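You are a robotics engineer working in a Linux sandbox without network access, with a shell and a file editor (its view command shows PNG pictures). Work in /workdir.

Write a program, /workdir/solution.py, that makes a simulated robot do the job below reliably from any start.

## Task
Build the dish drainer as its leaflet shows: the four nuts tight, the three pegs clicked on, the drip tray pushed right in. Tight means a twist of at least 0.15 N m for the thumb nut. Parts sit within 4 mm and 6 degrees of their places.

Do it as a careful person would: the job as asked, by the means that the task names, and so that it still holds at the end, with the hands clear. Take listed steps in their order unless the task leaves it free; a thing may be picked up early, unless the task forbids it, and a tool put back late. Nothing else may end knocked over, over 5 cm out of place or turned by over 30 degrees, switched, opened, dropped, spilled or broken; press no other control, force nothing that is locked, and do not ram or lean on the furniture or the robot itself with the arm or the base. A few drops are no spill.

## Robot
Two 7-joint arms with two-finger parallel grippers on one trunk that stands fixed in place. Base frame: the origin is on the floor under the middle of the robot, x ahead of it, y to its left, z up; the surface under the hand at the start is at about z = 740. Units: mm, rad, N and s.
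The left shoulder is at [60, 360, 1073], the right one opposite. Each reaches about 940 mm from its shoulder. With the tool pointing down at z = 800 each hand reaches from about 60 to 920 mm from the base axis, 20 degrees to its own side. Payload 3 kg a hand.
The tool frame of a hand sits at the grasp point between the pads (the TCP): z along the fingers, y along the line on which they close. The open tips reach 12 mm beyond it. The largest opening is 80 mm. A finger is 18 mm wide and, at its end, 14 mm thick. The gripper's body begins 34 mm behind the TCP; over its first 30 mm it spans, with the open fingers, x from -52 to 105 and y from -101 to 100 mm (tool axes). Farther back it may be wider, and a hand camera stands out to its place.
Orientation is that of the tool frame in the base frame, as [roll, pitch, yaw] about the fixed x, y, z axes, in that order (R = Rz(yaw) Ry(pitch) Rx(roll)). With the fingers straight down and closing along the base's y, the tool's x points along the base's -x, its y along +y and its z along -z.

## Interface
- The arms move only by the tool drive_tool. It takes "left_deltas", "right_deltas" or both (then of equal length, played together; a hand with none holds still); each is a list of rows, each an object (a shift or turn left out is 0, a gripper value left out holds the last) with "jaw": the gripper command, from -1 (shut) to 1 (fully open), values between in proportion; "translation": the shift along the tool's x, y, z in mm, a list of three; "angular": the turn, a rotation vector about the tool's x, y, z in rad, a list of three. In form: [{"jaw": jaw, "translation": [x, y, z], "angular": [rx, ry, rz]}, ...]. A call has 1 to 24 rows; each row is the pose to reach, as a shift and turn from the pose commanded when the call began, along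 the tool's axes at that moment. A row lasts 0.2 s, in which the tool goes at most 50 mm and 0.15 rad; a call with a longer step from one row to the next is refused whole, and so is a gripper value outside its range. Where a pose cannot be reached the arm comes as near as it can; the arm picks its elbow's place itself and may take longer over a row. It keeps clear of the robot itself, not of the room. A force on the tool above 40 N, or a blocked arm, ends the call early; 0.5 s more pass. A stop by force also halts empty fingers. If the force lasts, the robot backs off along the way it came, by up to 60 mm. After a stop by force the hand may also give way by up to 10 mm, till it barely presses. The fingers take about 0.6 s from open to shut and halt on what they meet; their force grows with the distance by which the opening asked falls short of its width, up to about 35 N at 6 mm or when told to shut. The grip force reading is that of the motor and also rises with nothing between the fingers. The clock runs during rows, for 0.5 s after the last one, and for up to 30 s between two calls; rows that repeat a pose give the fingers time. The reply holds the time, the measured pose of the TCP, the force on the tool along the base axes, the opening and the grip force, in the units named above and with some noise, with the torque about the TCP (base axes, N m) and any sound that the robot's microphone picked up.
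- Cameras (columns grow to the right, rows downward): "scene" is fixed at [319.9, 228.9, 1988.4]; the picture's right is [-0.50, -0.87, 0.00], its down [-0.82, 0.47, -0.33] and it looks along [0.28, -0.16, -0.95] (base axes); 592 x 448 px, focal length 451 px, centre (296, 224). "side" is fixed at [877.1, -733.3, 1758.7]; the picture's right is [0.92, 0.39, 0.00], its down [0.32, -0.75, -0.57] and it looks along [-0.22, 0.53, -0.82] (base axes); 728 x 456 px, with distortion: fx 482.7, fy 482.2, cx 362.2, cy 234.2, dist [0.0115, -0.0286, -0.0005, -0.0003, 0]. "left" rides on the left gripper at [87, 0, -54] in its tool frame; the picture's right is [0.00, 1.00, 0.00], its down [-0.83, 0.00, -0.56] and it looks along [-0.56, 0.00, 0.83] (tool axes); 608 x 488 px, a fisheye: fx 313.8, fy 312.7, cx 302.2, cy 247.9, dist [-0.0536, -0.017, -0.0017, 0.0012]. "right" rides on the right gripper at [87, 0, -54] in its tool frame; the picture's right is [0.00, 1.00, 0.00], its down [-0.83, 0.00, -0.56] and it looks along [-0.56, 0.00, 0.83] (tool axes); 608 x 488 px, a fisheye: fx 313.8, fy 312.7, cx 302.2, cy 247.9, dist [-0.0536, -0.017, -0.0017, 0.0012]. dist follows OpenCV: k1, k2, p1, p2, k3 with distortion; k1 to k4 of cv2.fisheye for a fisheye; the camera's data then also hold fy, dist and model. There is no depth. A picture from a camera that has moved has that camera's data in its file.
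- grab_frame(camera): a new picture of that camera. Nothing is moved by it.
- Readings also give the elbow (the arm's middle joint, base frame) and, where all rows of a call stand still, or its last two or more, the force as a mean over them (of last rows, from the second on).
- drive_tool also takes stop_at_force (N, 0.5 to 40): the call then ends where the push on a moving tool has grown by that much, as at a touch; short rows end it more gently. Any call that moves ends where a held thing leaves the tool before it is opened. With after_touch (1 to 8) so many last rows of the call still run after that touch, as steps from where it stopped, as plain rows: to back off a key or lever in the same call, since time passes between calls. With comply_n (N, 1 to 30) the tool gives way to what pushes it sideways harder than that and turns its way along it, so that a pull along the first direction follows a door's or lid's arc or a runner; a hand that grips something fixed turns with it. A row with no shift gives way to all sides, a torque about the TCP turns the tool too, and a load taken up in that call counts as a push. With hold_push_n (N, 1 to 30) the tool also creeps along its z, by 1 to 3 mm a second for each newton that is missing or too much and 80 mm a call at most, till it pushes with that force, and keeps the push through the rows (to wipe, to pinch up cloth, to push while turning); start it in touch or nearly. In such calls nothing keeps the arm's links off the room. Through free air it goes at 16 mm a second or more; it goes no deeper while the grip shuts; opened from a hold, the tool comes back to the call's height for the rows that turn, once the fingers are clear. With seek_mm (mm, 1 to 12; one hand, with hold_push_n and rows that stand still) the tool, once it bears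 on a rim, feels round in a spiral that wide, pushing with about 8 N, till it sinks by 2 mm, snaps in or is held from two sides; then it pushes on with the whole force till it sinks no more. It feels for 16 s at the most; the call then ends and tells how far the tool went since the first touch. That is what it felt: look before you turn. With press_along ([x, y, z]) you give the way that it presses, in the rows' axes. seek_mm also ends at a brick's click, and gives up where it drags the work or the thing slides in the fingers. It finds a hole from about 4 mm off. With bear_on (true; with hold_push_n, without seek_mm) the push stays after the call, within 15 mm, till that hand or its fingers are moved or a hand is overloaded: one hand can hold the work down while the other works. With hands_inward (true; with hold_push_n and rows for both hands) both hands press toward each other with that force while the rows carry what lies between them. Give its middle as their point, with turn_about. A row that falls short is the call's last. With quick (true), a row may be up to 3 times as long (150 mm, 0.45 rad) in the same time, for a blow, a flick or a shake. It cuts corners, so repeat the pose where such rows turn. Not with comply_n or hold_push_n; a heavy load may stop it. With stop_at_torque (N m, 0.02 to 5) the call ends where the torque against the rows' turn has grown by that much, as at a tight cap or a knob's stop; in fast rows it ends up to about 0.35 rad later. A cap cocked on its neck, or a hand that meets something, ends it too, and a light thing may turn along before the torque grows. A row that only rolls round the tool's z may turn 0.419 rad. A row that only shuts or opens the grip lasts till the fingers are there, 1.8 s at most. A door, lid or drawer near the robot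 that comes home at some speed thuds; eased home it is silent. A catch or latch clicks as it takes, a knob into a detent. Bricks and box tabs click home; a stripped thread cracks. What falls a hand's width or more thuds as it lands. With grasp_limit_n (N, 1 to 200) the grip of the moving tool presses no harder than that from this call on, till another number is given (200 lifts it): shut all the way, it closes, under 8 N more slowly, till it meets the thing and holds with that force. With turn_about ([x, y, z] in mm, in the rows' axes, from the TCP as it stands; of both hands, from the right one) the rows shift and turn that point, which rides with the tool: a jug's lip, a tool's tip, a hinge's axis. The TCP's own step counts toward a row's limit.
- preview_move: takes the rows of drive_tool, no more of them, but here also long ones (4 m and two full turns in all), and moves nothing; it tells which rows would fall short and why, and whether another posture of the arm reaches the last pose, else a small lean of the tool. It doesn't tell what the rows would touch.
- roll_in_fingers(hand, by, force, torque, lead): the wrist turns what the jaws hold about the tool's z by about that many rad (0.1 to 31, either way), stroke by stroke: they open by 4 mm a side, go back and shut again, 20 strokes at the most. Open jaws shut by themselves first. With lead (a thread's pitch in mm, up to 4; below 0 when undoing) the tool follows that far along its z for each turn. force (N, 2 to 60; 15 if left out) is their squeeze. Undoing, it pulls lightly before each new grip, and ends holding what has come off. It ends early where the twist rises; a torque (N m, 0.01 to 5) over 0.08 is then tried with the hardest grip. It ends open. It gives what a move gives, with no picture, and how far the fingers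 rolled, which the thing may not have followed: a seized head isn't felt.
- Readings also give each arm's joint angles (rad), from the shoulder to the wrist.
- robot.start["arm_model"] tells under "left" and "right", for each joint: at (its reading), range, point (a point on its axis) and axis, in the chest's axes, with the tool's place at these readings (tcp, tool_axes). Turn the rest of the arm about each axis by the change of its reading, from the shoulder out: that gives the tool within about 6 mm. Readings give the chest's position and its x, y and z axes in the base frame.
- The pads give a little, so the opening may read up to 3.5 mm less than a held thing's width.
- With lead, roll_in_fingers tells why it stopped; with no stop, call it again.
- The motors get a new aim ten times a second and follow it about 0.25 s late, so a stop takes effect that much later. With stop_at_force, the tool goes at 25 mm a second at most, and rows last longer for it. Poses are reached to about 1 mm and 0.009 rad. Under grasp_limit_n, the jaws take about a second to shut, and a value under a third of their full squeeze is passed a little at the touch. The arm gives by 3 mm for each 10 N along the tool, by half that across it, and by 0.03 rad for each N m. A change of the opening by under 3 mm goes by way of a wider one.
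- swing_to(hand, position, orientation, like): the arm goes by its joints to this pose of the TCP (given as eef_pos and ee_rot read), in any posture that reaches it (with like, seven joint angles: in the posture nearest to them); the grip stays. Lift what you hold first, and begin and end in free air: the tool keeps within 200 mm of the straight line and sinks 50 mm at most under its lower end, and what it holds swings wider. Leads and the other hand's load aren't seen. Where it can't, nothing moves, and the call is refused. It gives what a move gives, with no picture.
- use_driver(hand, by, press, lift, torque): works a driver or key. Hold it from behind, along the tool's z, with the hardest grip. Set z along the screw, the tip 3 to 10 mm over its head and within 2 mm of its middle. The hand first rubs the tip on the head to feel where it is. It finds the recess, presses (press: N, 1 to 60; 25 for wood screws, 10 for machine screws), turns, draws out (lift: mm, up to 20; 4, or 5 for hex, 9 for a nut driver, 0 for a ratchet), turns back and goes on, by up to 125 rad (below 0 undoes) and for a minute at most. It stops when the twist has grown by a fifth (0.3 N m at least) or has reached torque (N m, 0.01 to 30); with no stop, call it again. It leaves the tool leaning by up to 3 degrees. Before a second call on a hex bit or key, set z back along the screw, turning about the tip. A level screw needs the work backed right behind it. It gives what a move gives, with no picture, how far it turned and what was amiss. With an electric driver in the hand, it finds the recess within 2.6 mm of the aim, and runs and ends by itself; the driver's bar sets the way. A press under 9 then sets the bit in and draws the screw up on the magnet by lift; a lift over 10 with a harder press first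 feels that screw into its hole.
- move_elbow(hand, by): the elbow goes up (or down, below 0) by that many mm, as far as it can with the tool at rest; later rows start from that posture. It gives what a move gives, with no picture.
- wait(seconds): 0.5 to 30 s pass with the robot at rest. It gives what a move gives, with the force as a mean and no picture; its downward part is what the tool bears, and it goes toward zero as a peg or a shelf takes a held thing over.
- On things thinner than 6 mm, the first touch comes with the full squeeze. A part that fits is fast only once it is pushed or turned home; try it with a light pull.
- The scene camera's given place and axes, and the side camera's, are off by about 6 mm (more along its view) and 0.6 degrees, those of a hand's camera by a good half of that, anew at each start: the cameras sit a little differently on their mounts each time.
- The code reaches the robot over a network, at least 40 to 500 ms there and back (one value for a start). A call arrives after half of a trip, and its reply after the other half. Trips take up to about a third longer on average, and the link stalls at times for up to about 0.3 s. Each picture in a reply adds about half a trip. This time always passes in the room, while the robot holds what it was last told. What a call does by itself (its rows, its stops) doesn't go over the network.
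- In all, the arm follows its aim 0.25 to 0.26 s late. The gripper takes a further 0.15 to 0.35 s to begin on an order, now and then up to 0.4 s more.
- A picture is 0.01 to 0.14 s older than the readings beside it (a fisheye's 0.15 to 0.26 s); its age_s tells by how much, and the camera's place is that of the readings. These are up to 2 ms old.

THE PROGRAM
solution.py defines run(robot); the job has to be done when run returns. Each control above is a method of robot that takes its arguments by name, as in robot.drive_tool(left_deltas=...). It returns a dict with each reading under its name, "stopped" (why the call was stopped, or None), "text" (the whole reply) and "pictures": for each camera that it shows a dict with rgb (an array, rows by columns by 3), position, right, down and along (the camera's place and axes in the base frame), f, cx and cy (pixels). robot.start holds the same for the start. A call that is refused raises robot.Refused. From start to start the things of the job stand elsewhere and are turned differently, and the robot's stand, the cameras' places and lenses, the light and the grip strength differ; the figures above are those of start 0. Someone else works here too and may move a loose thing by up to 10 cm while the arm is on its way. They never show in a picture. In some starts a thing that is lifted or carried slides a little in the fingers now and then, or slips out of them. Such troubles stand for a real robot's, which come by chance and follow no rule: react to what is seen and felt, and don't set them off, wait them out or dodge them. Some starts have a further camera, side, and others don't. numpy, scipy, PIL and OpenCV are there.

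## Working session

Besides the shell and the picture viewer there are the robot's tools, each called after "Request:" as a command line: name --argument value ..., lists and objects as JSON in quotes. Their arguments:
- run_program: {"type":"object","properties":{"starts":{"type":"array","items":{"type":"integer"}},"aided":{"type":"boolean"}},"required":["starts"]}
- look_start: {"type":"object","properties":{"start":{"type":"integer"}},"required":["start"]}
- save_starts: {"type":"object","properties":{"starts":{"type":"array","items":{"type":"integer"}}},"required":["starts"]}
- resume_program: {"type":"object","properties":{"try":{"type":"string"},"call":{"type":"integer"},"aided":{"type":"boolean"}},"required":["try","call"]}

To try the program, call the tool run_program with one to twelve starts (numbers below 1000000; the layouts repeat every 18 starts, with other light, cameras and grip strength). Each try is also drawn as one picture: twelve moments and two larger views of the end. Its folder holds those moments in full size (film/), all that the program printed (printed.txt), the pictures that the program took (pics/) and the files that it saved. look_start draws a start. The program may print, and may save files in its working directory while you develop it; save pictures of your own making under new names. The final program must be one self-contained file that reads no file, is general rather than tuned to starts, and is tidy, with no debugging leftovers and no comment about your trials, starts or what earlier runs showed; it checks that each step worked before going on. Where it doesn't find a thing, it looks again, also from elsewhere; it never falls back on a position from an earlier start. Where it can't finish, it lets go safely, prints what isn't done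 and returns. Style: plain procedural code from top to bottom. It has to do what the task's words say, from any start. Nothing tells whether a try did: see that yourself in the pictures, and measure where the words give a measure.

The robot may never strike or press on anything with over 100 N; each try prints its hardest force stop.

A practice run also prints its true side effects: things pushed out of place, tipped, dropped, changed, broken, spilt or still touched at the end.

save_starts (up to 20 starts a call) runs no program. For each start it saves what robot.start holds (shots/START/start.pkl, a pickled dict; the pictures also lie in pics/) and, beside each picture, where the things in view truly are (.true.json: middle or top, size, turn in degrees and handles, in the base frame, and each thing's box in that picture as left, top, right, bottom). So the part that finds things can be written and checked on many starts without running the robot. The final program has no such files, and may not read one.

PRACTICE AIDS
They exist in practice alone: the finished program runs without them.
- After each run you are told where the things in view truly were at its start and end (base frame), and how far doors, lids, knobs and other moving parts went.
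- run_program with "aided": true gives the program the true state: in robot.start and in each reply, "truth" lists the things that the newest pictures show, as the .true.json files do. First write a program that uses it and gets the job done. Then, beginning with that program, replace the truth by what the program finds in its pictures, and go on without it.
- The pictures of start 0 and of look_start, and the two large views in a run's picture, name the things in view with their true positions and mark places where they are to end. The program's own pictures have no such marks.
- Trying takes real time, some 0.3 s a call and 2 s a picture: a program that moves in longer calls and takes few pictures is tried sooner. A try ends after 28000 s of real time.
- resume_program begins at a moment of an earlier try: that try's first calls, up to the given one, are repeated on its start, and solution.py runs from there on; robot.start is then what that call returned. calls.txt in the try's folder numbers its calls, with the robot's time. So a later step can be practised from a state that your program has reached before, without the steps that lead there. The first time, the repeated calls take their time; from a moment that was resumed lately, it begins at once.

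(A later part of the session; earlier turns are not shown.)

```bash
cd /workdir; cat src/a_head.py src/d_move.py src/f_handle.py
```

```text
"""Builds the dish drainer in the order of its leaflet: frame, tray, cup, posts, basket, nuts, pegs.

Poses are 4 x 4 matrices in the base frame (mm).  Every part is found by fitting its outline to
the pictures of the hand cameras, and is looked at again before it is gripped, in the fingers, and
in its place.
"""
import cv2
import numpy as np
from scipy.spatial import ConvexHull
from scipy.spatial.distance import cdist
from scipy.spatial.transform import Rotation

SIDE = {'right': -1, 'left': 1}
STRETCHED_ELBOW = 0.7  # rad; with less bend the arm is at the end of its reach
ARM_FOOT = 110.0  # kept free round the axis of an arm's foot
OTHER_ARM = 250.0  # the wrist of a hand that crosses over keeps so far from the other arm's foot
BOARD = 8.0  # the thickness of the boards on which the parts are laid out
CEILING = 1075.0  # over the table the tool stays below this, clear of anything that hangs there
PARKED = np.array([430.0, 420.0, 1330.0])  # where the idle hand waits: on its own side, over the other one's way
IDLE_ARM = np.array([(-110, 40, -102, 102, -12, 300), (-500, 0, -130, 50, 0, 300)], float)  # boxes about that place
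CELL = 3.0  # the table's maps have cells of this size
GRID = np.stack(np.meshgrid(np.arange(180, 1080, CELL), np.arange(-750, 750, CELL), indexing='ij'), -1)

S = {}  # what is known in this run: readings, camera corrections, the poses of the things


class Trouble(Exception):
    """A step that could not be done."""


# ---------------------------------------------------------------- geometry

def unit(v):
    return np.asarray(v, float) / np.linalg.norm(v)


def shift(x=0.0, y=0.0, z=0.0):
    T = np.eye(4)
    T[:3, 3] = x, y, z
    return T


def turn(x=0.0, y=0.0, z=0.0):
    """The turn by this rotation vector, in degrees."""
    T = np.eye(4)
    T[:3, :3] = Rotation.from_rotvec([x, y, z], degrees=True).as_matrix()
    return T


def framed(origin, axes):
    T = shift(*origin)
    T[:3, :3] = np.transpose(axes)
    return T


def inv(T):
    return np.linalg.inv(T)


def apply(T, points):
    return np.asarray(points, float) @ T[:3, :3].T + T[:3, 3]


def spot(T):
    return T[:3, 3].copy()


def placed(T, point):
    """The orientation of T at another point."""
    T = T.copy()
    T[:3, 3] = point
    return T


def raised(T, height):
    return shift(z=height) @ T


def rotvec(T):
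    return Rotation.from_matrix(T[:3, :3]).as_rotvec()


def heading(T):
    return np.degrees(np.arctan2(T[1, 0] - T[0, 1], T[0, 0] + T[1, 1]))


def lean(T):
    return np.degrees(np.arccos(np.clip(T[2, 2], -1, 1)))


def wrap(angle, period=360):
    return (angle + period / 2) % period - period / 2


def apart(A, B):
    """How far two poses are from each other, in mm and degrees."""
    return np.linalg.norm(spot(A) - spot(B)), np.degrees(np.linalg.norm(rotvec(inv(A) @ B)))


def coincide(A, B, far, angle):
    return (np.array(apart(A, B)) < (far, angle)).all()


def between(A, B, share):
    return placed(A @ turn(*np.degrees(rotvec(inv(A) @ B)) * share), spot(A) + (spot(B) - spot(A)) * share)


def pointing(yaw, pitch=0.0, roll=0.0):
    """A tool orientation: down, its camera behind it as seen along yaw, its tip pitched forward."""
    return turn(z=yaw) @ turn(y=-pitch) @ turn(x=roll) @ np.diag([-1.0, 1.0, -1.0, 1.0])


# ---------------------------------------------------------------- moving the hands

CAMERA = np.array([86.5, 0.0, -53.7])
GAZE = np.array([-0.562, 0.0, 0.827])


def tool(hand, reading=None):
    reading = reading or S['reading']
    T = shift(*reading[hand + '_eef_pos'])
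    T[:3, :3] = Rotation.from_euler('xyz', reading[hand + '_ee_rot']).as_matrix()
    return T


def force(hand):
    return np.array(S['reading'].get(hand + '_mean force') or S['reading'][hand + '_wrist_force'])


def opening(hand):
    return S['reading'][hand + '_gripper_width']


def others(*excepted):
    return [thing for thing in S['things'] if not any(thing is other for other in excepted)]


def aim(hand):
    """The pose last commanded, unless the arm has ended up elsewhere."""
    return S['aim'][hand] if coincide(S['aim'][hand], tool(hand), 1.8, 0.8) else tool(hand)


def call(name, **arguments):
    """Runs one of the robot's controls and keeps track of what the hands hold.  Tells why it stopped, or None."""
    try:
        S['reading'] = getattr(S['robot'], name)(**arguments)
    except S['robot'].Refused as refusal:
        raise Trouble('a move was refused: %s' % refusal)
    stopped, load = S['reading']['stopped'], S['load']
    if load:
        load['pose'] = tool(S['hand']) @ inv(load['grip'])
        if opening(S['hand']) < load['style']['narrow'] / 3:
            S['load'], load['lost'] = None, True
            raise Trouble('the %s slipped out of the fingers' % load['kind'])
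    return stopped


def drive(hand, poses, width=None, **options):
    """One call of drive_tool through these poses.  Tells why it stopped, or None."""
    start = aim(hand)
    rows, last = [], np.zeros(3)
    for T in poses:
        angular = rotvec(inv(start) @ T)
        if angular @ last < 0 and np.linalg.norm(last) > 2:
            angular -= 2 * np.pi * unit(angular)
        rows.append({'translation': spot(inv(start) @ T).tolist(), 'angular': angular.tolist()})
        last = angular
    if width is not None:
        rows = [dict(row, jaw=float(np.clip(width / 40 - 1, -1, 1))) for row in rows]
    stopped = call('drive_tool', **{hand + '_deltas': rows}, **options)
    S['aim'][hand] = tool(hand) if stopped or 'hold_push_n' in options or 'comply_n' in options else poses[-1]
    return stopped


def follow(hand, poses, width=None, **options):
    """Drives through any number of poses.  Tells why it stopped, or None."""
    for k in range(0, len(poses), 24):
        stopped = drive(hand, poses[k:k + 24], width, **options)
        if stopped:
            return stopped
    return None


def move(hand, *goals, stride=45.0, swing=8.0, width=None, rest=0, **options):
    """Goes in straight lines through the goals.  Tells why it stopped, or None."""
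    poses = [T for a, b in zip((aim(hand),) + goals, goals) for T in resampled([a, b], stride, swing, True)]
    return follow(hand, poses + [goals[-1]] * rest, width, **options)


def route(hand, goal):
    """Tool poses that lead round by the joints to the goal, well over everything in between."""
    start, load = aim(hand), S['load']
    q = np.array([S['reading'][hand + '_joint angles'], postures(hand, [goal])[0][0]])
    count = int(max(apart(start, goal)[0] / 25, np.abs(q[1] - q[0]).max() / 0.12)) + 4
    share = np.linspace(0, 1, count + 1)
    poses = forward(hand, q[0] + np.outer(share, q[1] - q[0]))[0]
    poses = [between(start @ inv(poses[0]) @ T, goal @ inv(poses[-1]) @ T, s) for T, s in zip(poses, share)]
    home = shoulder(hand)[:2]
    radius = np.interp(share, [0, 1], [np.linalg.norm(spot(T)[:2] - home) for T in (start, goal)])
    track = np.array([home + r * unit(spot(T)[:2] - home) for T, r in zip(poses, radius)])
    aside = np.outer(np.sin(np.pi * share) ** 0.7, unit((track[-1] - track[0] + 1e-6)[::-1] * [1, -1]))
    height = np.interp(share, [0, 1], np.minimum([start[2, 3], goal[2, 3]], CEILING))
    scene = max(opening(hand), 40), others(load), load
    _, end_gaps, end_out = trial(hand, [start, goal], *scene)
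    hang = max(12, start[2, 3] - points_of([load])[:, 2].min()) if load else 12
    safe = max(S['table'] + 135 + hang, S['lowest']) if apart(start, goal)[0] > 60 else 0
    best = (np.inf, None)
    for top in sorted(np.arange(height.min(), CEILING + 1, 25), key=lambda z: (z < safe, abs(z - safe))):
        for detour in (0, 70, -70, 140, -140):
            path = [placed(T, [*xy, max(z, top)]) for T, xy, z in zip(poses, track + detour * aside, height)]
            path = resampled([start] + path + [goal], 15, 8)
            play, gap, out = trial(hand, path, *scene)
            away = np.array([[np.hypot(*(spot(T) - spot(end))[:2]) + apart(T, end)[1] for end in (start, goal)] for T in path])
            wanted = np.minimum((end_gaps - 2 + np.maximum(away - 10, 0) / 3).min(1), 23)
            strain = 300 * max(0.03 - play[2:-2].min(initial=1), 0)
            fault = max((wanted - gap).max(), 0) + strain + max(out.max() - end_out.max() - 5, 0) / 5
            if fault == 0:
                return path
            if (gap > np.minimum(wanted - 3, 5)).all() and strain < 20 and out.max() < end_out.max() + 25:
                best = min(best, (fault, path), key=lambda item: item[0])
    if best[1] is None:
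        raise Trouble('there is no free way for the %s hand' % hand)
    return best[1]


def resampled(path, stride, swing, gentle=False):
    """A path as even steps of at most this shift and turn; if gentle, with shorter ones at its ends."""
    length = np.cumsum([0] + [max(np.divide(apart(a, b), (stride, swing))) + 1e-6 for a, b in zip(path, path[1:])])
    count = int(length[-1]) + 1
    speed = np.array([0.25, 0.6] + [1.0] * (count - 1) + [0.6, 0.25]) if gentle and count > 1 else np.ones(count)
    where = np.interp(np.cumsum(speed) / speed.sum() * length[-1], length, np.arange(len(path)))
    index = np.minimum(where.astype(int), len(path) - 2)
    return [between(path[k], path[k + 1], at - k) for k, at in zip(index, where)]


def travel(hand, goal, width=None):
    """Brings the hand, with what it holds, through free air to the goal; the other one makes room first."""
    if S['hand'] != hand:
        park()
        S['hand'] = hand
    pace = (25, 4.5) if S['load'] and S['load']['kind'] in ('frame', 'basket', 'tray') else (45, 8)
    poses = resampled([aim(hand)] + route(hand, goal), *pace, True) + [goal]
    for leg in np.array_split(poses, (len(poses) + 15) // 16):
        if not drive(hand, leg, width) and not coincide(tool(hand), leg[-1], 1.8, 0.8):
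            call('wait', seconds=0.5)
        raise_elbow(hand)
        if not coincide(tool(hand), leg[-1], 8, 4):
            raise Trouble('the %s hand did not get to its place' % hand)


def raise_elbow(hand):
    """Brings back an elbow that has swung out sideways, or an upper arm that has wound itself round."""
    q, now = postures(hand, [tool(hand)])[0], np.array(S['reading'][hand + '_joint angles'])
    if abs(q[0, 0] - now[0]) > 1.5:
        _, gap, out = trial(hand, forward(hand, np.linspace(now, q[0], 12))[0], 80, others(S['load']), S['load'])
        if gap.min() > 25 and out.max() < 10:
            call('swing_to', hand=hand, position=S['reading'][hand + '_eef_pos'], orientation=S['reading'][hand + '_ee_rot'],
                 like=q[0].tolist())
    miss = forward(hand, q)[1][0, 3] - S['reading'][hand + '_elbow']
    if np.linalg.norm(miss) > 50:
        call('move_elbow', hand=hand, by=float(max(miss[2], 0) + 10))


def park():
    travel(S['hand'], placed(pointing(0), PARKED * [1, SIDE[S['hand']], 1]))


def settle(hand, goal, point=(0, 0, 0), within=0.6, tries=4):
    """Corrects the arm until this point of the tool is where the goal puts it, but not down into what it bears on."""
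    for attempt in range(tries):
        now = tool(hand)
        miss = apply(goal, point) - apply(now, point)
        if force(hand)[2] > 2.5:
            miss[2] = max(miss[2], 0)
        if apart(now, goal)[1] > 0.8 and attempt < 2:
            target = goal @ inv(now) @ aim(hand)
        elif np.linalg.norm(miss * [1, 1, 0.5]) > within:
            target = shift(*miss * (0.7 if np.linalg.norm(miss) < 1.5 else 1)) @ aim(hand)
        else:
            return
        move(hand, target, stride=10, swing=3, rest=2)


def grip(hand, width, **options):
    """Opens or shuts the fingers.  Tells why that was stopped, or None."""
    return drive(hand, [aim(hand)] * 3, width, **options)


def looking(target, distance, yaw, pitch=0.0):
    """The tool pose from which its camera has the target in the middle of the picture."""
    T = pointing(yaw, pitch)
    return placed(T, np.asarray(target, float) - apply(T, CAMERA + distance * GAZE))


def in_sight(camera, target, things):
    """Whether none of these things is near the line from the camera to the target."""
    points = points_of(things) - target
    along = np.clip(points @ unit(camera - target), 25, np.linalg.norm(camera - target))
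    return np.linalg.norm(points - np.outer(along, unit(camera - target)), axis=1).min(initial=99) > 14


def hand_for(point):
    return S['hand'] if S['load'] or abs(point[1]) < 150 else 'left' if point[1] > 0 else 'right'


def views(target, distance, subject=None, pitches=(0, 0), hand=None, earlier=()):
    """Pictures of a point (after the earlier ones), each from a free place on another side of it."""
    hand, load, pics = hand or hand_for(target), S['load'], list(earlier)
    options = np.array([(distance * far, yaw, tilt) for far in (1, 1.35, 1.8) for yaw in range(0, 360, 20)
                        for tilt in (-25, -12, 0, 12, 25, 38)])
    poses = np.array([looking(target, *option) for option in options])
    q, play = postures(hand, poses)
    usable = np.flatnonzero((play > 0.1) & (poses[:, 2, 3] > S['lowest']) & (poses[:, 2, 3] < CEILING))
    base = 4 * np.maximum(0.3 - play, 0) + 4 * np.maximum(-0.3 - q[:, 1], 0) + 1.5 * options[:, 0] / distance
    _, gap, out = trial(hand, poses[usable], 80, others(load), load)
    base[usable] += out / 20 + [2.5 * (not in_sight(apply(T, CAMERA), target, others(load, subject))) for T in poses[usable]]
    usable = usable[(gap > 20) & (out < 12)]
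    if not len(usable):
        raise Trouble('the %s hand finds no place to look from' % hand)
    for pitch in pitches:
        cost = base + 0.2 * np.abs(q - S['reading'][hand + '_joint angles']).sum(1) + np.abs(options[:, 2] - pitch) / 25
        for pic in pics:
            cost += 3 * np.maximum(poses[:, :2, 1] @ pic['tool'][:2, 1], 0) ** 2
            cost += 50 * np.maximum(poses[:, :3, :3] @ GAZE @ pic['axes'][2] - 0.8, 0)
        travel(hand, poses[usable[cost[usable].argmin()]], None if load else 80)
        pics.append(picture(hand))
    return pics


# ---------------------------------------------------------------- taking parts and setting them down

# How firmly a part is taken to keep its place in the fingers, along and about the tool's axes; and, if it
# slides down or swings under its weight, along and about those of the base.
HELD_FAST, HELD_LOOSELY = np.array([40, 10, 40, 10, 40, 10]), np.array([15, 15, 0.3, 2, 2, 10])
STANDOFF = 50.0  # a hand comes to a part, and leaves it, along this much of its own axis


def style(grip, wide, narrow, cost=0.0, roll=0):
    """A way to hold a part: the tool's pose in its axes, the opening before and after, and how much it
    is disliked.  With a roll the hand comes askew, and the part swings into line as the fingers shut."""
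    return {'grip': grip, 'reach': grip @ turn(x=roll), 'wide': wide, 'narrow': narrow, 'cost': cost + abs(roll) / 12}


def across(point, back, pitches, wide, narrow, cost=0.0, yaws=(0,), rolls=(0,)):
    """Grips at a point of an upright part, pitched either way, with the tool so far back from there."""
    return [style(shift(*point) @ pointing(yaw, pitch) @ shift(z=-back), wide, narrow, cost + abs(pitch) / 40, roll)
            for pitch in np.union1d(pitches, np.negative(pitches)) for yaw in yaws for roll in rolls]


STYLES = {
    'frame': [style(shift(8.4, 85 * s, FRAME_RIM) @ turn(x=-12 * s) @ shift(z=-14) @ pointing(yaw), 28, 3.5)
              for s in (-1, 1) for yaw in (0, 180)],
    'basket': [style(shift(x, 85 * s, BASKET_RIM) @ turn(x=-7.7 * s) @ shift(z=-10) @ pointing(yaw), 24, 3, cost)
               for x, s, cost in ((25.3, -1, 0), (8.4, 1, 2)) for yaw in (0, 180)],
    'tray': [style(shift(119.5 * s, y, 17.5 + abs(pitch) / 8) @ pointing(90, pitch), 20, 3, abs(y + 30) / 100 + abs(pitch) / 30)
             for s in (-1, 1) for y in (-50, -30, -10) for pitch in (-18, 0, 18)]
            + [style(shift(x, -83.5, 17.5) @ pointing(yaw), 18, 3, 0.4 + abs(x) / 100) for x in (-55, 0, 55) for yaw in (0, 180)],
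    'cup': [way for y, z in ((0, 88), (-20, 88), (20, 88), (-28, 92), (28, 92))
            for way in across((0, y, z), 0, (0, 12, 19, 26, 38), 76, 56, abs(y) / 50 + (z - 88) / 8, (90,))]
           + [way for x in (0, -11, 11) for way in across((x, 41, 93), 0, (0, 25), 22, 2, 2, (0, 180), (0, -14, 14))],
    'post': across((0, 0, 140), 0, (0, 15, 28, 40), 36, 12) + across((0, 0, 130), 8, (55, 70, 90), 30, 12, 1),
    'peg': across((0, 0, 44), 0, (0, 15, 30), 34, 12) + across((0, 0, 14), 6, (65, 75, 90), 38, 21, 1),
    'nut': across((0, 0, 8.5), 6, (0,), 42, 25) + across((0, 0, 11), 8, (0, 12, 22, 32, 42, 52, 65), 40, 25, 1.5)
           + across((0, 0, 8.5), 6, (75, 90), 40, 25, 1.5),
}
# The tray is pushed by its handle with the leading edges of both fingertips.
TRAY_PUSH = [style(shift(*TRAY_HANDLE) @ pointing(yaw, pitch) @ shift(9 * np.sign(pitch), 0, -12), 16, 16)
             for yaw, pitch in ((90, 17), (90, 24), (90, 32), (270, -9), (270, -18), (270, -28))]


def spins(kind):
    """The turns about its own axis that leave a part looking the same."""
    return np.array([turn(z=360 * k / SYMMETRY[kind]) for k in range(SYMMETRY[kind])])


def plan(thing, paths, styles=None, lifted=True, things=None):
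    """The easiest way to grip a part and lead it along one of these paths of poses, or None."""
    kind, things, best = thing['kind'], things or others(thing), {'cost': np.inf}
    routes = np.array([np.array(path) @ spin for path in paths for spin in spins(kind)])
    for way in sorted(styles or STYLES[kind], key=lambda way: way['cost']):
        for hand in SIDE:
            cost = way['cost'] + 0.2 * (hand != S['hand']) + 2 * max(S['tried'].count((hand, id(way))) - 1, 0)
            if cost >= best['cost']:
                continue
            poses = thing['pose'] @ spins(kind) @ way['reach']
            taking = np.max([effort(hand, T, way['wide'], things)
                             for T in (poses, poses @ shift(z=-STANDOFF), raised(poses, lifted * lift(kind)))], 0)
            if cost + taking.min() >= best['cost']:
                continue
            poses = routes @ way['grip']
            leading = effort(hand, poses.reshape(-1, 4, 4), way['wide'], things).reshape(len(routes), -1).max(1)
            inward = spot(S['frame']['pose']) - poses[:, 0, :3, 3]
            leading += 0.25 * (1 + np.sum(poses[:, 0, :3, 0] * inward, 1) / np.linalg.norm(inward, axis=1))
            cost += taking.min() + leading.min()
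            if cost < best['cost']:
                path, spin = divmod(leading.argmin(), SYMMETRY[kind])
                best = {'cost': cost, 'hand': hand, 'style': way, 'from': thing['pose'] @ spins(kind)[taking.argmin()],
                        'path': path, 'spin': spins(kind)[spin]}
    return best if 'hand' in best else None


def lift(kind):
    """How far a part is raised before it is carried anywhere."""
    return max(45, ENTRY[kind] + 25)


def close_on(thing, way):
    """Brings the hand round a part, if that is still where it was seen, and shuts it."""
    hand, kind, wide = way['hand'], thing['kind'], way['style']['wide']
    target = way['from'] @ way['style']['reach']
    S['tried'].append((hand, id(way['style'])))
    travel(hand, target @ shift(z=-STANDOFF), wide)
    pics = unhidden([picture(hand)], thing)
    T = fit(pics, kind, thing['pose'], (0, 1), (9, 5, 3, 2), stiffness=2)
    if 'seat' not in thing and (agreement(pics, kind, T, 3.5) < 0.45 or apart(T, thing['pose'])[0] > 5):
        raise Trouble('the %s is no longer where it was seen' % kind)
    if move(hand, target, stride=12, rest=1, stop_at_force=8) and apart(tool(hand), target)[0] > 6:
        raise Trouble('the fingers met something on their way to the %s' % kind)
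    if not S['reading']['stopped']:
        settle(hand, target, within=0.5)
    if force(hand)[2] > 2.5:
        move(hand, raised(aim(hand), force(hand)[2] / 3), rest=2)
    narrow = way['style']['narrow']
    if grip(hand, 0, grasp_limit_n=200) or not max(narrow / 3, narrow - 3) < opening(hand) < narrow + 4:
        grip(hand, wide)
        thing.pop('seat', None)
        raise Trouble('the fingers did not get the %s' % kind)
    miss = inv(target) @ tool(hand)
    thing.update(pose=way['from'], home=way['from'], style=way['style'],
                 grip=way['style']['grip'] @ shift(*spot(miss) * [1, 0, 1]) @ turn(y=np.degrees(rotvec(miss)[1])))


def take(thing, paths):
    """Picks a part up in such a way that it can go along one of the paths.  Gives that way, or None."""
    locate(thing)
    way = plan(thing, paths)
    if way:
        close_on(thing, way)
        S['load'] = thing
        if move(way['hand'], raised(aim(way['hand']), lift(thing['kind'])), stride=12, rest=1, stop_at_force=20):
            raise Trouble('the %s is caught on something' % thing['kind'])
        regard()
    return way


def regard(margin=0.15):
    """Notes how the load really sits in the fingers.  That it has slid or swung is believed if this
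    fits the picture better by the margin.  Gives the picture."""
    hand, load = S['hand'], S['load']
    kind, pics = load['kind'], [picture(hand)]
    at = pics[0]['tool']
    T = fit(pics, kind, at @ inv(load['grip']), ANY_WAY, (3, 2, 2), stiffness=HELD_FAST, about=at)
    share = agreement(pics, kind, T) + margin * (0.3 if kind == 'post' else 1)
    slides = [raised(T, -drop) for drop in (0, 4, 9, -5)]
    swings = [at @ turn(*size * way) @ inv(load['grip']) for size in range(5, 35, 5) for way in np.vstack([np.eye(3)[:2], -np.eye(3)[:2]])]
    for k, guess in enumerate(slides + swings):
        if k >= len(slides) and (share > 0.8 or kind in ('nut', 'peg')):
            break
        guess = fit(pics, kind, guess, ANY_WAY, (10, 6, 4, 3, 2, 2), stiffness=HELD_LOOSELY, about=shift(*spot(at)))
        if agreement(pics, kind, guess) > max(share, SURE):
            T, share = guess, agreement(pics, kind, guess)
    load.update(pose=T, grip=inv(T) @ at)
    return pics


def height_over(goal):
    return S['load']['pose'][2, 3] - goal[2, 3]


def lower(goal, entry, limit=4):
    """Lets the load down toward its goal until it bears, well aimed from this height on."""
    hand, G = S['hand'], S['load']['grip']
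    above = raised(goal, entry + 4) @ G
    if not move(hand, above, stride=8, rest=1, stop_at_force=limit + 1):
        settle(hand, above, spot(inv(G)), within=0.35)
        move(hand, raised(aim(hand), -entry - 8), stride=3, rest=2, stop_at_force=limit)


def sink(goal):
    """Lowers the load into what guides it, feeling round for the opening if need be.  Tells whether it is in."""
    hand, kind = S['hand'], S['load']['kind']
    lower(goal, ENTRY[kind])
    if kind != 'basket' and max(GUIDED[kind], ENTRY[kind] - 8) < height_over(goal) < ENTRY[kind] + 8:
        drive(hand, [aim(hand)] * 2, hold_push_n=5, seek_mm=4, press_along=(-tool(hand)[2, :3]).tolist())
    if height_over(goal) > GUIDED[kind] or kind == 'basket':
        regard(margin=0)
    return height_over(goal) < GUIDED[kind] and (kind != 'basket' or lean(S['load']['pose']) < 1.5)


def release():
    """Opens the hand and draws it back."""
    hand, load = S['hand'], S['load']
    S['load'] = None
    grip(hand, load['style']['wide'])
    move(hand, aim(hand) @ shift(z=-STANDOFF), stride=15)


def put_down(goal):
    """Sets the load down where nothing has to fit, or a post into a holder."""
    hand, load = S['hand'], S['load']
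    G = load['style']['grip'] if load['kind'] == 'frame' else load['grip']  # the frame hangs askew until its legs bear it
    travel(hand, raised(goal, lift(load['kind'])) @ G)
    if load['kind'] == 'frame':
        move(hand, raised(goal, -3) @ G, stride=6, rest=2, stop_at_force=15)
    elif load['kind'] == 'post':
        sink(goal)
    else:
        lower(goal, 3)
    release()
    load['pose'] = goal


def free_places(thing):
    """Poses on bare, flat ground in which a small part is out of the way and easy to reach."""
    size = np.linalg.norm((points_of([thing]) - middle(thing))[:, :2], axis=1).max()
    flat = (S['off_boards'] < -size - 5) | (S['off_boards'] > size + 15) & (S['off_table'] < -size)
    site = distance_from(area(*[apply(S['site'], block(*box)) for box in SITE]))
    room = np.minimum(distance_from(footprints(others(thing))), site - 40) - size
    score = np.where(flat & (room > 25), np.minimum(room, 60) - np.linalg.norm(GRID - [540, -300], axis=2) / 10, -np.inf)
    rest = placed(thing['pose'] if lean(thing['pose']) > 60 else turn(z=heading(thing['pose'])), [0, 0, 0])
    rest = shift(*-apply(rest, MIDDLE[thing['kind']])[:2], -apply(rest, cloud(thing['kind']))[:, 2].min()) @ rest
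    places = []
    while score.max() > -np.inf and len(places) < 5:
        cell = np.unravel_index(score.argmax(), score.shape)
        places += [shift(*GRID[cell], ground(GRID[cell])) @ turn(z=yaw) @ rest
                   for yaw in (range(0, 360, 45) if lean(rest) > 60 or thing['kind'] == 'cup' else [0])]
        score[np.linalg.norm(GRID - GRID[cell], axis=2) < 50] = -np.inf
    return places


def set_aside(thing):
    """Moves a nut, a peg or the cup to a free place.  Tells whether there was a way to."""
    places = free_places(thing)
    way = places and take(thing, [[place, raised(place, lift(thing['kind']))] for place in places])
    if way:
        put_down(places[way['path']] @ way['spin'])
    return bool(way)


def make_room(thing):
    """Sets a small part aside, or else the nearest of those that crowd it."""
    nearest = sorted(loose('nut', 'peg', 'cup'), key=lambda other: np.linalg.norm(middle(other) - middle(thing)))
    if not any(set_aside(other) for other in nearest[:4]):
        raise Trouble('the %s cannot be moved to a free place' % thing['kind'])


def hover(base, seat, height):
    """Holds the load this high over its seat on the base, with a fresh look at both.  Gives the seat's pose."""
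    hand, load, checked = S['hand'], S['load'], False
    for _ in range(5):
        target = raised(base['pose'] @ seat, height) @ load['grip']
        if apart(tool(hand), target)[0] > 20:
            travel(hand, target)
        else:
            move(hand, target, stride=8, swing=3, rest=2)
        pics = regard()
        if load['kind'] != 'nut' and agreement(pics, load['kind'], load['pose'], 2.5) < 0.35:
            raise Trouble('the %s is not seen well enough in the fingers' % load['kind'])
        if not follow_drainer(pics) and not checked:
            checked = locate_drainer()
        if coincide(raised(base['pose'] @ seat, height), load['pose'], 3, 1.5):
            return base['pose'] @ seat
    raise Trouble('the %s cannot be lined up with its place' % load['kind'])
```

```bash
cd /workdir; cat src/g_steps.py
```

```text
# ---------------------------------------------------------------- the steps of the leaflet

# The room that the drainer, its cup holder and the tray's way into it take up, in the frame's axes.
SITE = np.array([(-152, 152, -113, 97, 0, 1), (140, 209, -49, 49, 0, 1), (-121, 121, -317, -85, 0, 1)], float)
ELBOW_ROOM = {'nut': 62, 'peg': 62, 'cup': 40, 'post': 40, 'holder': 25, 'tray': 20, 'basket': 20}
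TRAY_PATH = np.array([shift(0, -200, 45), shift(0, -200), shift(0, -155)])
TRAY_SLIDE = np.array([shift(y=y) for y in (-160, -100, -70, -40, 0)])
TIGHT = 0.23  # N m
TIGHT_ENOUGH = 0.18  # N m, where the fingers slip before that
THREAD = 1.0  # mm for each turn


def site_costs(sites, things, slack=0):
    """How badly each of these poses suits the frame, and for each the small parts that would have to make room."""
    feet = np.array([[x, y, 0, 1] for x in (-140, 0, 140) for y in (-85, 0, 85)])
    lane = np.array([[x, y, 0, 1] for x in (-121, 0, 121) for y in (-160, -220, -280, -317)])
    feet, lane = (sites @ feet.T).transpose(0, 2, 1), (sites @ lane.T).transpose(0, 2, 1)
    clear = np.minimum(on_map('off_boards', feet).min(1) - 12, on_map('off_boards', lane).min(1))
    firm = np.maximum(on_map('off_table', feet).max(1) + 10, on_map('off_table', lane[:, ::4]).max(1) - 25)
    costs = np.where((clear > 14 - slack) & (firm < slack), np.maximum(30 - clear, 0) / 15 + np.maximum(firm + 25, 0) / 25, np.inf)
    blockers = [[] for _ in sites]
    for thing in things:
        points = points_of([thing]) * [1, 1, 0]
        points = points[np.unique(np.round(points / 15), axis=0, return_index=True)[1]]
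        for k in np.flatnonzero(np.isfinite(costs)):
            if gap_to_boxes((points - spot(sites[k]) * [1, 1, 0]) @ sites[k, :3, :3], SITE) < ELBOW_ROOM[thing['kind']] - slack:
                costs[k] += 1.5 if thing['kind'] in ('nut', 'peg', 'cup') else np.inf
                blockers[k].append(thing)
    return costs, blockers


def least_effort(hand, kind, path, styles, things):
    """How awkward it is, with the best of these grips, to lead a part along a path of poses."""
    poses = np.array([T @ spin @ way['grip'] for way in styles for spin in spins(kind)[::1 + SYMMETRY[kind] // 8] for T in path])
    costs = effort(hand, poses, styles[0]['wide'], [thing for thing in things if thing['kind'] != kind])
    return costs.reshape(-1, len(path)).max(1).min()


def nearer_hand(kind):
    return 'left' if points_of(loose(kind))[:, 1].mean() > 0 else 'right'


def choose_site():
    """The pose for the frame, its front toward the robot, in which the rest of the work is easiest."""
    sites = np.array([shift(x, y, S['table']) @ turn(z=yaw)
                      for x in range(520, 760, 25) for y in range(-140, 150, 14) for yaw in range(-108, -71, 9)])
    costs, blockers = site_costs(sites, others(S['frame']))
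    costs += np.abs(sites[:, 0, 3] - 570) / 100 + np.abs(sites[:, 0, 0]) * 1.5
    best = (np.inf, None)
    for k in np.argsort(costs)[:40]:
        if costs[k] >= best[0]:
            break
        site, things = sites[k], others(S['frame'], *blockers[k]) + [{'kind': 'frame', 'pose': sites[k]}]
        cost = costs[k] + least_effort(nearer_hand('tray'), 'tray', site @ TRAY_PATH, STYLES['tray'][4::9], things)
        cost += min(least_effort(hand, 'tray', site @ TRAY_SLIDE, TRAY_PUSH, things) for hand in SIDE)
        for kind in ('cup', 'post'):
            cost += max(least_effort(nearer_hand(kind), kind, [seat, raised(seat, lift(kind))], STYLES[kind][:7], things)
                        for seat in site @ SEATS[kind])
        for seat in site @ SEATS['basket'][0] @ SEATS['nut']:
            cost += min(least_effort(hand, 'nut', [seat], STYLES['nut'][:1], things) + (hand != nearer_hand('nut')) for hand in SIDE)
        best = min(best, (cost, k), key=lambda item: item[0])
    if best[1] is None:
        raise Trouble('there is no room to build in')
    return sites[best[1]], blockers[best[1]]


def frame_has_room():
    """Whether the frame stands flat on the table, with a free way for the tray."""
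    costs, blockers = site_costs(S['frame']['pose'][None], others(S['frame'], *loose('tray')), 10)
    return lean(S['frame']['pose']) < 1 and costs[0] < np.inf and not blockers[0]


def place_frame():
    """Stands the frame where there is room to slide the tray in from its front."""
    frame = S['frame']
    S['site'], blockers = choose_site()
    for _ in range(3 * len(blockers)):
        if blockers:
            make_room(blockers[0])
            blockers = site_costs(S['site'][None], loose('nut', 'peg', 'cup'))[1][0]
    if blockers:
        raise Trouble('the place for the frame is not free')
    if not take(frame, [[S['site'], raised(S['site'], lift('frame'))]]):
        raise Trouble('the frame is out of reach')
    put_down(S['site'])
    locate(frame)
    if not frame_has_room():
        raise Trouble('the frame does not stand where it should')
    S['site'] = frame['pose'] = on_table(frame['pose'])


def start_tray():
    """Lays the tray before the frame, and leads it by its wall between the legs as far as the hand has room."""
    frame, tray = S['frame'], loose('tray')[0]
    if not frame_has_room():
        place_frame()
    if not coincide(tray['pose'], frame['pose'] @ TRAY_PATH[1], 15, 4):
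        if not take(tray, [frame['pose'] @ TRAY_PATH]):
            raise Trouble('the tray cannot be brought to the frame')
        put_down(frame['pose'] @ TRAY_PATH[1])
    if not follow_drainer(locate(tray)):
        locate_drainer()
    if not coincide(tray['pose'], frame['pose'] @ TRAY_PATH[1], 15, 4):
        raise Trouble('the tray does not lie before the frame')
    tray['pose'] = on_table(tray['pose'])
    way = plan(tray, [frame['pose'] @ TRAY_PATH[1:]], lifted=False)
    if not way:
        raise Trouble('the tray is out of reach')
    close_on(tray, way)
    hand, G = way['hand'], tray['grip']
    stages = np.array([frame['pose'] @ shift(0, y, 1) for y in range(-200, -99, 5)])
    room = np.isfinite(effort(hand, stages @ G, 20, others(tray))) & (trial(hand, stages @ G, 20, [frame])[1] > 10)
    goal = stages[max(np.cumprod(room).sum() - 1, 9)]
    S['load'] = tray
    move(hand, stages[0] @ G, stride=3, swing=1, rest=1, stop_at_force=4)
    settle(hand, stages[0] @ G, apply(inv(G), [0, 85, 0]), within=0.4)
    for _ in range(3):
        if apart(tool(hand), goal @ G)[0] > 5:
            move(hand, goal @ G, stride=5, rest=1, stop_at_force=4)
    if apart(tool(hand), goal @ G)[0] > 5:
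        move(hand, stages[0] @ G, stride=10)
    release()
    tray['pose'] = on_table(tray['pose'])
    if apart(tray['pose'], goal)[0] > 8:
        raise Trouble('the tray does not go in between the legs')
    tray['seat'] = 0


def seen_on_seat(thing):
    """Looks at a mounted part.  Gives its pose in its seat's axes, or None if it isn't seen there."""
    kind = thing['kind']
    point = TRAY_HANDLE if kind == 'tray' else MIDDLE[kind]
    pics = views(apply(thing['pose'], point), 200, thing)
    if not follow_drainer(pics):
        locate_drainer()
        pics = views(apply(thing['pose'], point), 200, thing)
    pics = unhidden(pics, thing)
    T = fit(pics, kind, thing['pose'], ON_TABLE if kind == 'tray' else LEVEL, (10, 6, 4, 2, 2))
    if agreement(pics, kind, T) < 0.45:
        return None
    thing['pose'] = T
    return inv(base_of(kind)['pose'] @ SEATS[kind][thing['seat']]) @ T


def push_tray():
    """Pushes the tray by its handle up to the stop at the back of the frame.  Tells whether it was felt to stop there."""
    frame, tray = S['frame'], mounted('tray')[0]
    out = (inv(frame['pose']) @ tray['pose'])[1, 3] - 8
    path = np.array([frame['pose'] @ shift(y=y) for y in np.linspace(out, 0, 7)])
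    way = plan(dict(tray, pose=path[0]), [path], TRAY_PUSH, lifted=False, things=others(tray))
    if not way:
        raise Trouble('the handle of the tray is out of reach')
    hand, G = way['hand'], way['style']['grip']
    travel(hand, path[0] @ G @ shift(z=-STANDOFF), way['style']['wide'])
    move(hand, path[0] @ G, stride=12, rest=1, stop_at_force=4)
    reached, before, stopped = out, -np.inf, None
    while before + 2 < reached < -1.5 and apart(tool(hand), frame['pose'] @ shift(y=reached) @ G)[0] < 5:
        stopped = (reached < -8 and move(hand, frame['pose'] @ shift(y=-6) @ G, stride=5, stop_at_force=4)
                   or move(hand, frame['pose'] @ shift(y=5) @ G, stride=1.2, rest=2, stop_at_force=3))
        before, reached = reached, (inv(frame['pose']) @ tool(hand) @ inv(G))[1, 3]
    tray['pose'] = frame['pose'] @ shift(y=np.clip(reached, out + 8, 1))
    move(hand, frame['pose'] @ shift(y=reached - 5) @ G @ shift(z=-STANDOFF), stride=15)
    return stopped and reached > -1.5


def fit_tray():
    """Brings the tray in if it is still loose, and sees to it that it is right in."""
    if loose('tray'):
        start_tray()
        push_tray()
    tray = mounted('tray')[0]
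    for _ in range(3):
        offset = seen_on_seat(tray)
        if offset is not None and offset[1, 3] > -1.5:
            return
        if push_tray():
            return
        if offset is None:
            del tray['seat']
            tray['lost'] = True
            break
    raise Trouble('the tray is not right in')


def base_of(kind):
    return mounted('basket')[0] if kind in ('nut', 'peg') else S['frame']


def fetch(kind, seats):
    """Picks up a part of this kind for one of these seats, making room first if need be.  Gives the way."""
    paths = [[raised(base_of(kind)['pose'] @ seat, z) for z in (4 * (kind == 'nut'), lift(kind))] for seat in seats]
    for _ in range(3):
        parts = sorted(loose(kind), key=lambda thing: ('lost' not in thing, lean(thing['pose']) < 45, thing['pose'][0, 3]))
        for thing in parts:
            way = take(thing, paths)
            if way:
                return way
        if kind in ('post', 'basket'):
            break
        make_room(parts[0])
    raise Trouble('the %s is out of reach' % kind)


def mount(kind):
    """Brings one more part of this kind onto a free seat."""
    free = [k for k in range(NUMBER[kind]) if k not in [thing['seat'] for thing in mounted(kind)]]
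    way = fetch(kind, [SEATS[kind][k] for k in free])
    hand, thing, seat = S['hand'], S['load'], SEATS[kind][free[way['path']]] @ way['spin']
    for _ in range(3):
        goal = hover(base_of(kind), seat, ENTRY[kind] + (8 if kind == 'basket' else 20))
        if sink(goal) and (kind != 'peg' or click_on(goal)):
            break
        move(hand, raised(aim(hand), ENTRY[kind] + 8 - height_over(goal)), stride=8)
    else:
        raise Trouble('the %s does not go into its place' % kind)
    thing['seat'] = free[way['path']]
    if kind == 'nut' and way['style'] is STYLES['nut'][0]:
        S['load'] = None
        return
    release()
    if kind in ('nut', 'peg'):
        return
    thing['pose'] = goal
    offset = seen_on_seat(thing)
    if offset is None or np.linalg.norm(spot(offset)) > 3.3:
        del thing['seat']
        raise Trouble('the %s does not sit in its place' % kind)


def click_on(goal):
    """Presses the peg down its pin.  Tells whether it has clicked home."""
    hand = S['hand']
    for limit in (13, 20):
        move(hand, raised(aim(hand), -height_over(goal) - limit / 3), stride=1.5, rest=2, stop_at_force=limit)
        if 'heard' in S['reading']['text'] and height_over(goal) < 6:
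            return True
    regard()
    return height_over(goal) < 2


def twist(hand):
    """The torque with which the nut resists being tightened."""
    return -np.dot(S['reading'][hand + '_moment'], tool(hand)[:3, 2])


def roll(hand, angle, down=0.0, regrip=False, **options):
    """Rolls the hand about its axis, with a nut or (to grip it anew) round it.  Tells why it stopped, or None."""
    count = int(abs(angle) / 0.41) + 1
    rows = [{'translation': [0, 0, down * k / count], 'angular': [0, 0, angle * k / count]} for k in range(1, count + 1)]
    if regrip:
        rows = [{'jaw': 35 / 40 - 1}] + rows + [rows[-1], dict(rows[-1], jaw=-1)]
    stopped = call('drive_tool', **{hand + '_deltas': rows}, **options)
    S['aim'][hand] = tool(hand)
    return stopped


def fit_nut():
    """Puts one more nut on its stud, runs it down stroke by stroke, and makes it tight."""
    if all('tight' in thing for thing in mounted('nut')):
        mount('nut')
    nut = next(thing for thing in mounted('nut') if 'tight' not in thing)
    seat = base_of('nut')['pose'] @ SEATS['nut'][nut['seat']]
    if opening(S['hand']) > 30:
        seen_on_seat(nut)
        seat = base_of('nut')['pose'] @ SEATS['nut'][nut['seat']]
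        nut['pose'] = shift(*spot(nut['pose']))
        way = plan(nut, [[nut['pose']]], STYLES['nut'][:1], lifted=False)
        if not way:
            raise Trouble('the nut is out of reach on its stud')
        close_on(nut, way)
    hand = S['hand']
    sense = np.sign(np.dot(S['robot'].start['arm_model'][hand]['axis'][6], S['robot'].start['arm_model'][hand]['tool_axes'][2]))
    first, last = np.sort(sense * np.array(S['robot'].start['arm_model'][hand]['range'][6])) + [0.3, -0.3]
    centre, preload = spot(tool(hand)), 0.8
    for _ in range(16):
        room = last - sense * S['reading'][hand + '_joint angles'][6]
        down = min(room / (2 * np.pi) * THREAD + preload, tool(hand)[2, 3] - seat[2, 3] - 13.5)
        stopped = room > 0.3 and roll(hand, room, down, stop_at_torque=0.1)
        preload *= room <= 0.3
        room = last - sense * S['reading'][hand + '_joint angles'][6]
        if not stopped or room < 1.4:
            roll(hand, -2 if stopped else room - (last - first), regrip=True, grasp_limit_n=12)
            settle(hand, placed(pointing(heading(tool(hand) @ inv(pointing(0)))), [*centre[:2], tool(hand)[2, 3]]), within=1.0, tries=1)
        if stopped and make_tight(hand):
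            break
    else:
        raise Trouble('the nut does not get tight')
    nut.update(tight=True, pose=seat)
    S['load'] = nut
    release()
    nut['pose'] = seat


def make_tight(hand):
    """Turns a seated nut on in small steps with the hardest grip.  Tells whether the twist has risen enough."""
    grip(hand, 0, grasp_limit_n=200)
    twists = [0, 0]
    for _ in range(20):
        roll(hand, 0.06)
        twists.append(twist(hand))
        if np.mean(twists[-2:]) > TIGHT:
            return True
    return np.mean(twists[-8:]) > TIGHT_ENOUGH


def inspect():
    """Looks at the cup and the pegs.  Gives the names of those that are not in their places."""
    offsets = [(thing['kind'], seen_on_seat(thing)) for thing in mounted('cup', 'peg')]
    return [kind for kind, offset in offsets if offset is None or np.linalg.norm(spot(offset)) > 4]


def recover():
    """Gets the hand clear after a mishap, and puts back what it holds."""
    hand, load = S['hand'], S['load']
    if load and 'seat' in load:
        release()
    elif load:
        put_down(load['home'])
    else:
        if 5 < opening(hand) < 30:
            grip(hand, opening(hand) + 15)
        if tool(hand)[2, 3] < CEILING - STANDOFF:
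            move(hand, aim(hand) @ shift(z=-STANDOFF / 2), stride=10, stop_at_force=10)


def find_lost():
    """Looks for all that has been dropped or moved, so that no hand runs into it."""
    if S['frame'].get('lost'):
        locate_drainer()
    for thing in loose(*SEATS):
        if thing.get('lost'):
            find_again(thing)


def persist(step, *arguments):
    """Does a step, and begins it anew, in the end with other grips, if something goes wrong."""
    S['tried'] = []
    for attempt in range(6):
        try:
            if attempt:
                recover()
            if step is not survey:
                find_lost()
            return step(*arguments)
        except Trouble as trouble:
            print('Setback: %s.' % trouble)
    raise Trouble


def give_up():
    """Lets go of whatever the hand holds, where it came from or else right below, and clears the table."""
    for step in (recover, let_down, park):
        try:
            step()
        except Trouble as trouble:
            print('Setback: %s.' % trouble)


def let_down():
    if S['load']:
        hand = S['hand']
        move(hand, raised(aim(hand), S['table'] - 3 - points_of([S['load']])[:, 2].min()), stride=5, stop_at_force=5)
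        release()


def build():
    persist(survey)
    persist(place_frame)
    persist(fit_tray)
    persist(mount, 'cup')
    while loose('post'):
        persist(mount, 'post')
    persist(mount, 'basket')
    while loose('nut'):
        persist(fit_nut)
    while loose('peg'):
        persist(mount, 'peg')
    persist(fit_tray)
    for kind in persist(inspect):
        print('Not done: a %s is not seen in its place.' % kind)
    persist(park)


def run(robot):
    S.update(robot=robot, reading=robot.start, table=740.0, clouds={}, things=[], load=None, hand='left')
    S['aim'] = {hand: tool(hand) for hand in SIDE}
    try:
        build()
    except Trouble:
        print('Not done:', ', '.join(thing['kind'] for thing in loose(*SEATS)) or 'the last step')
        give_up()
```

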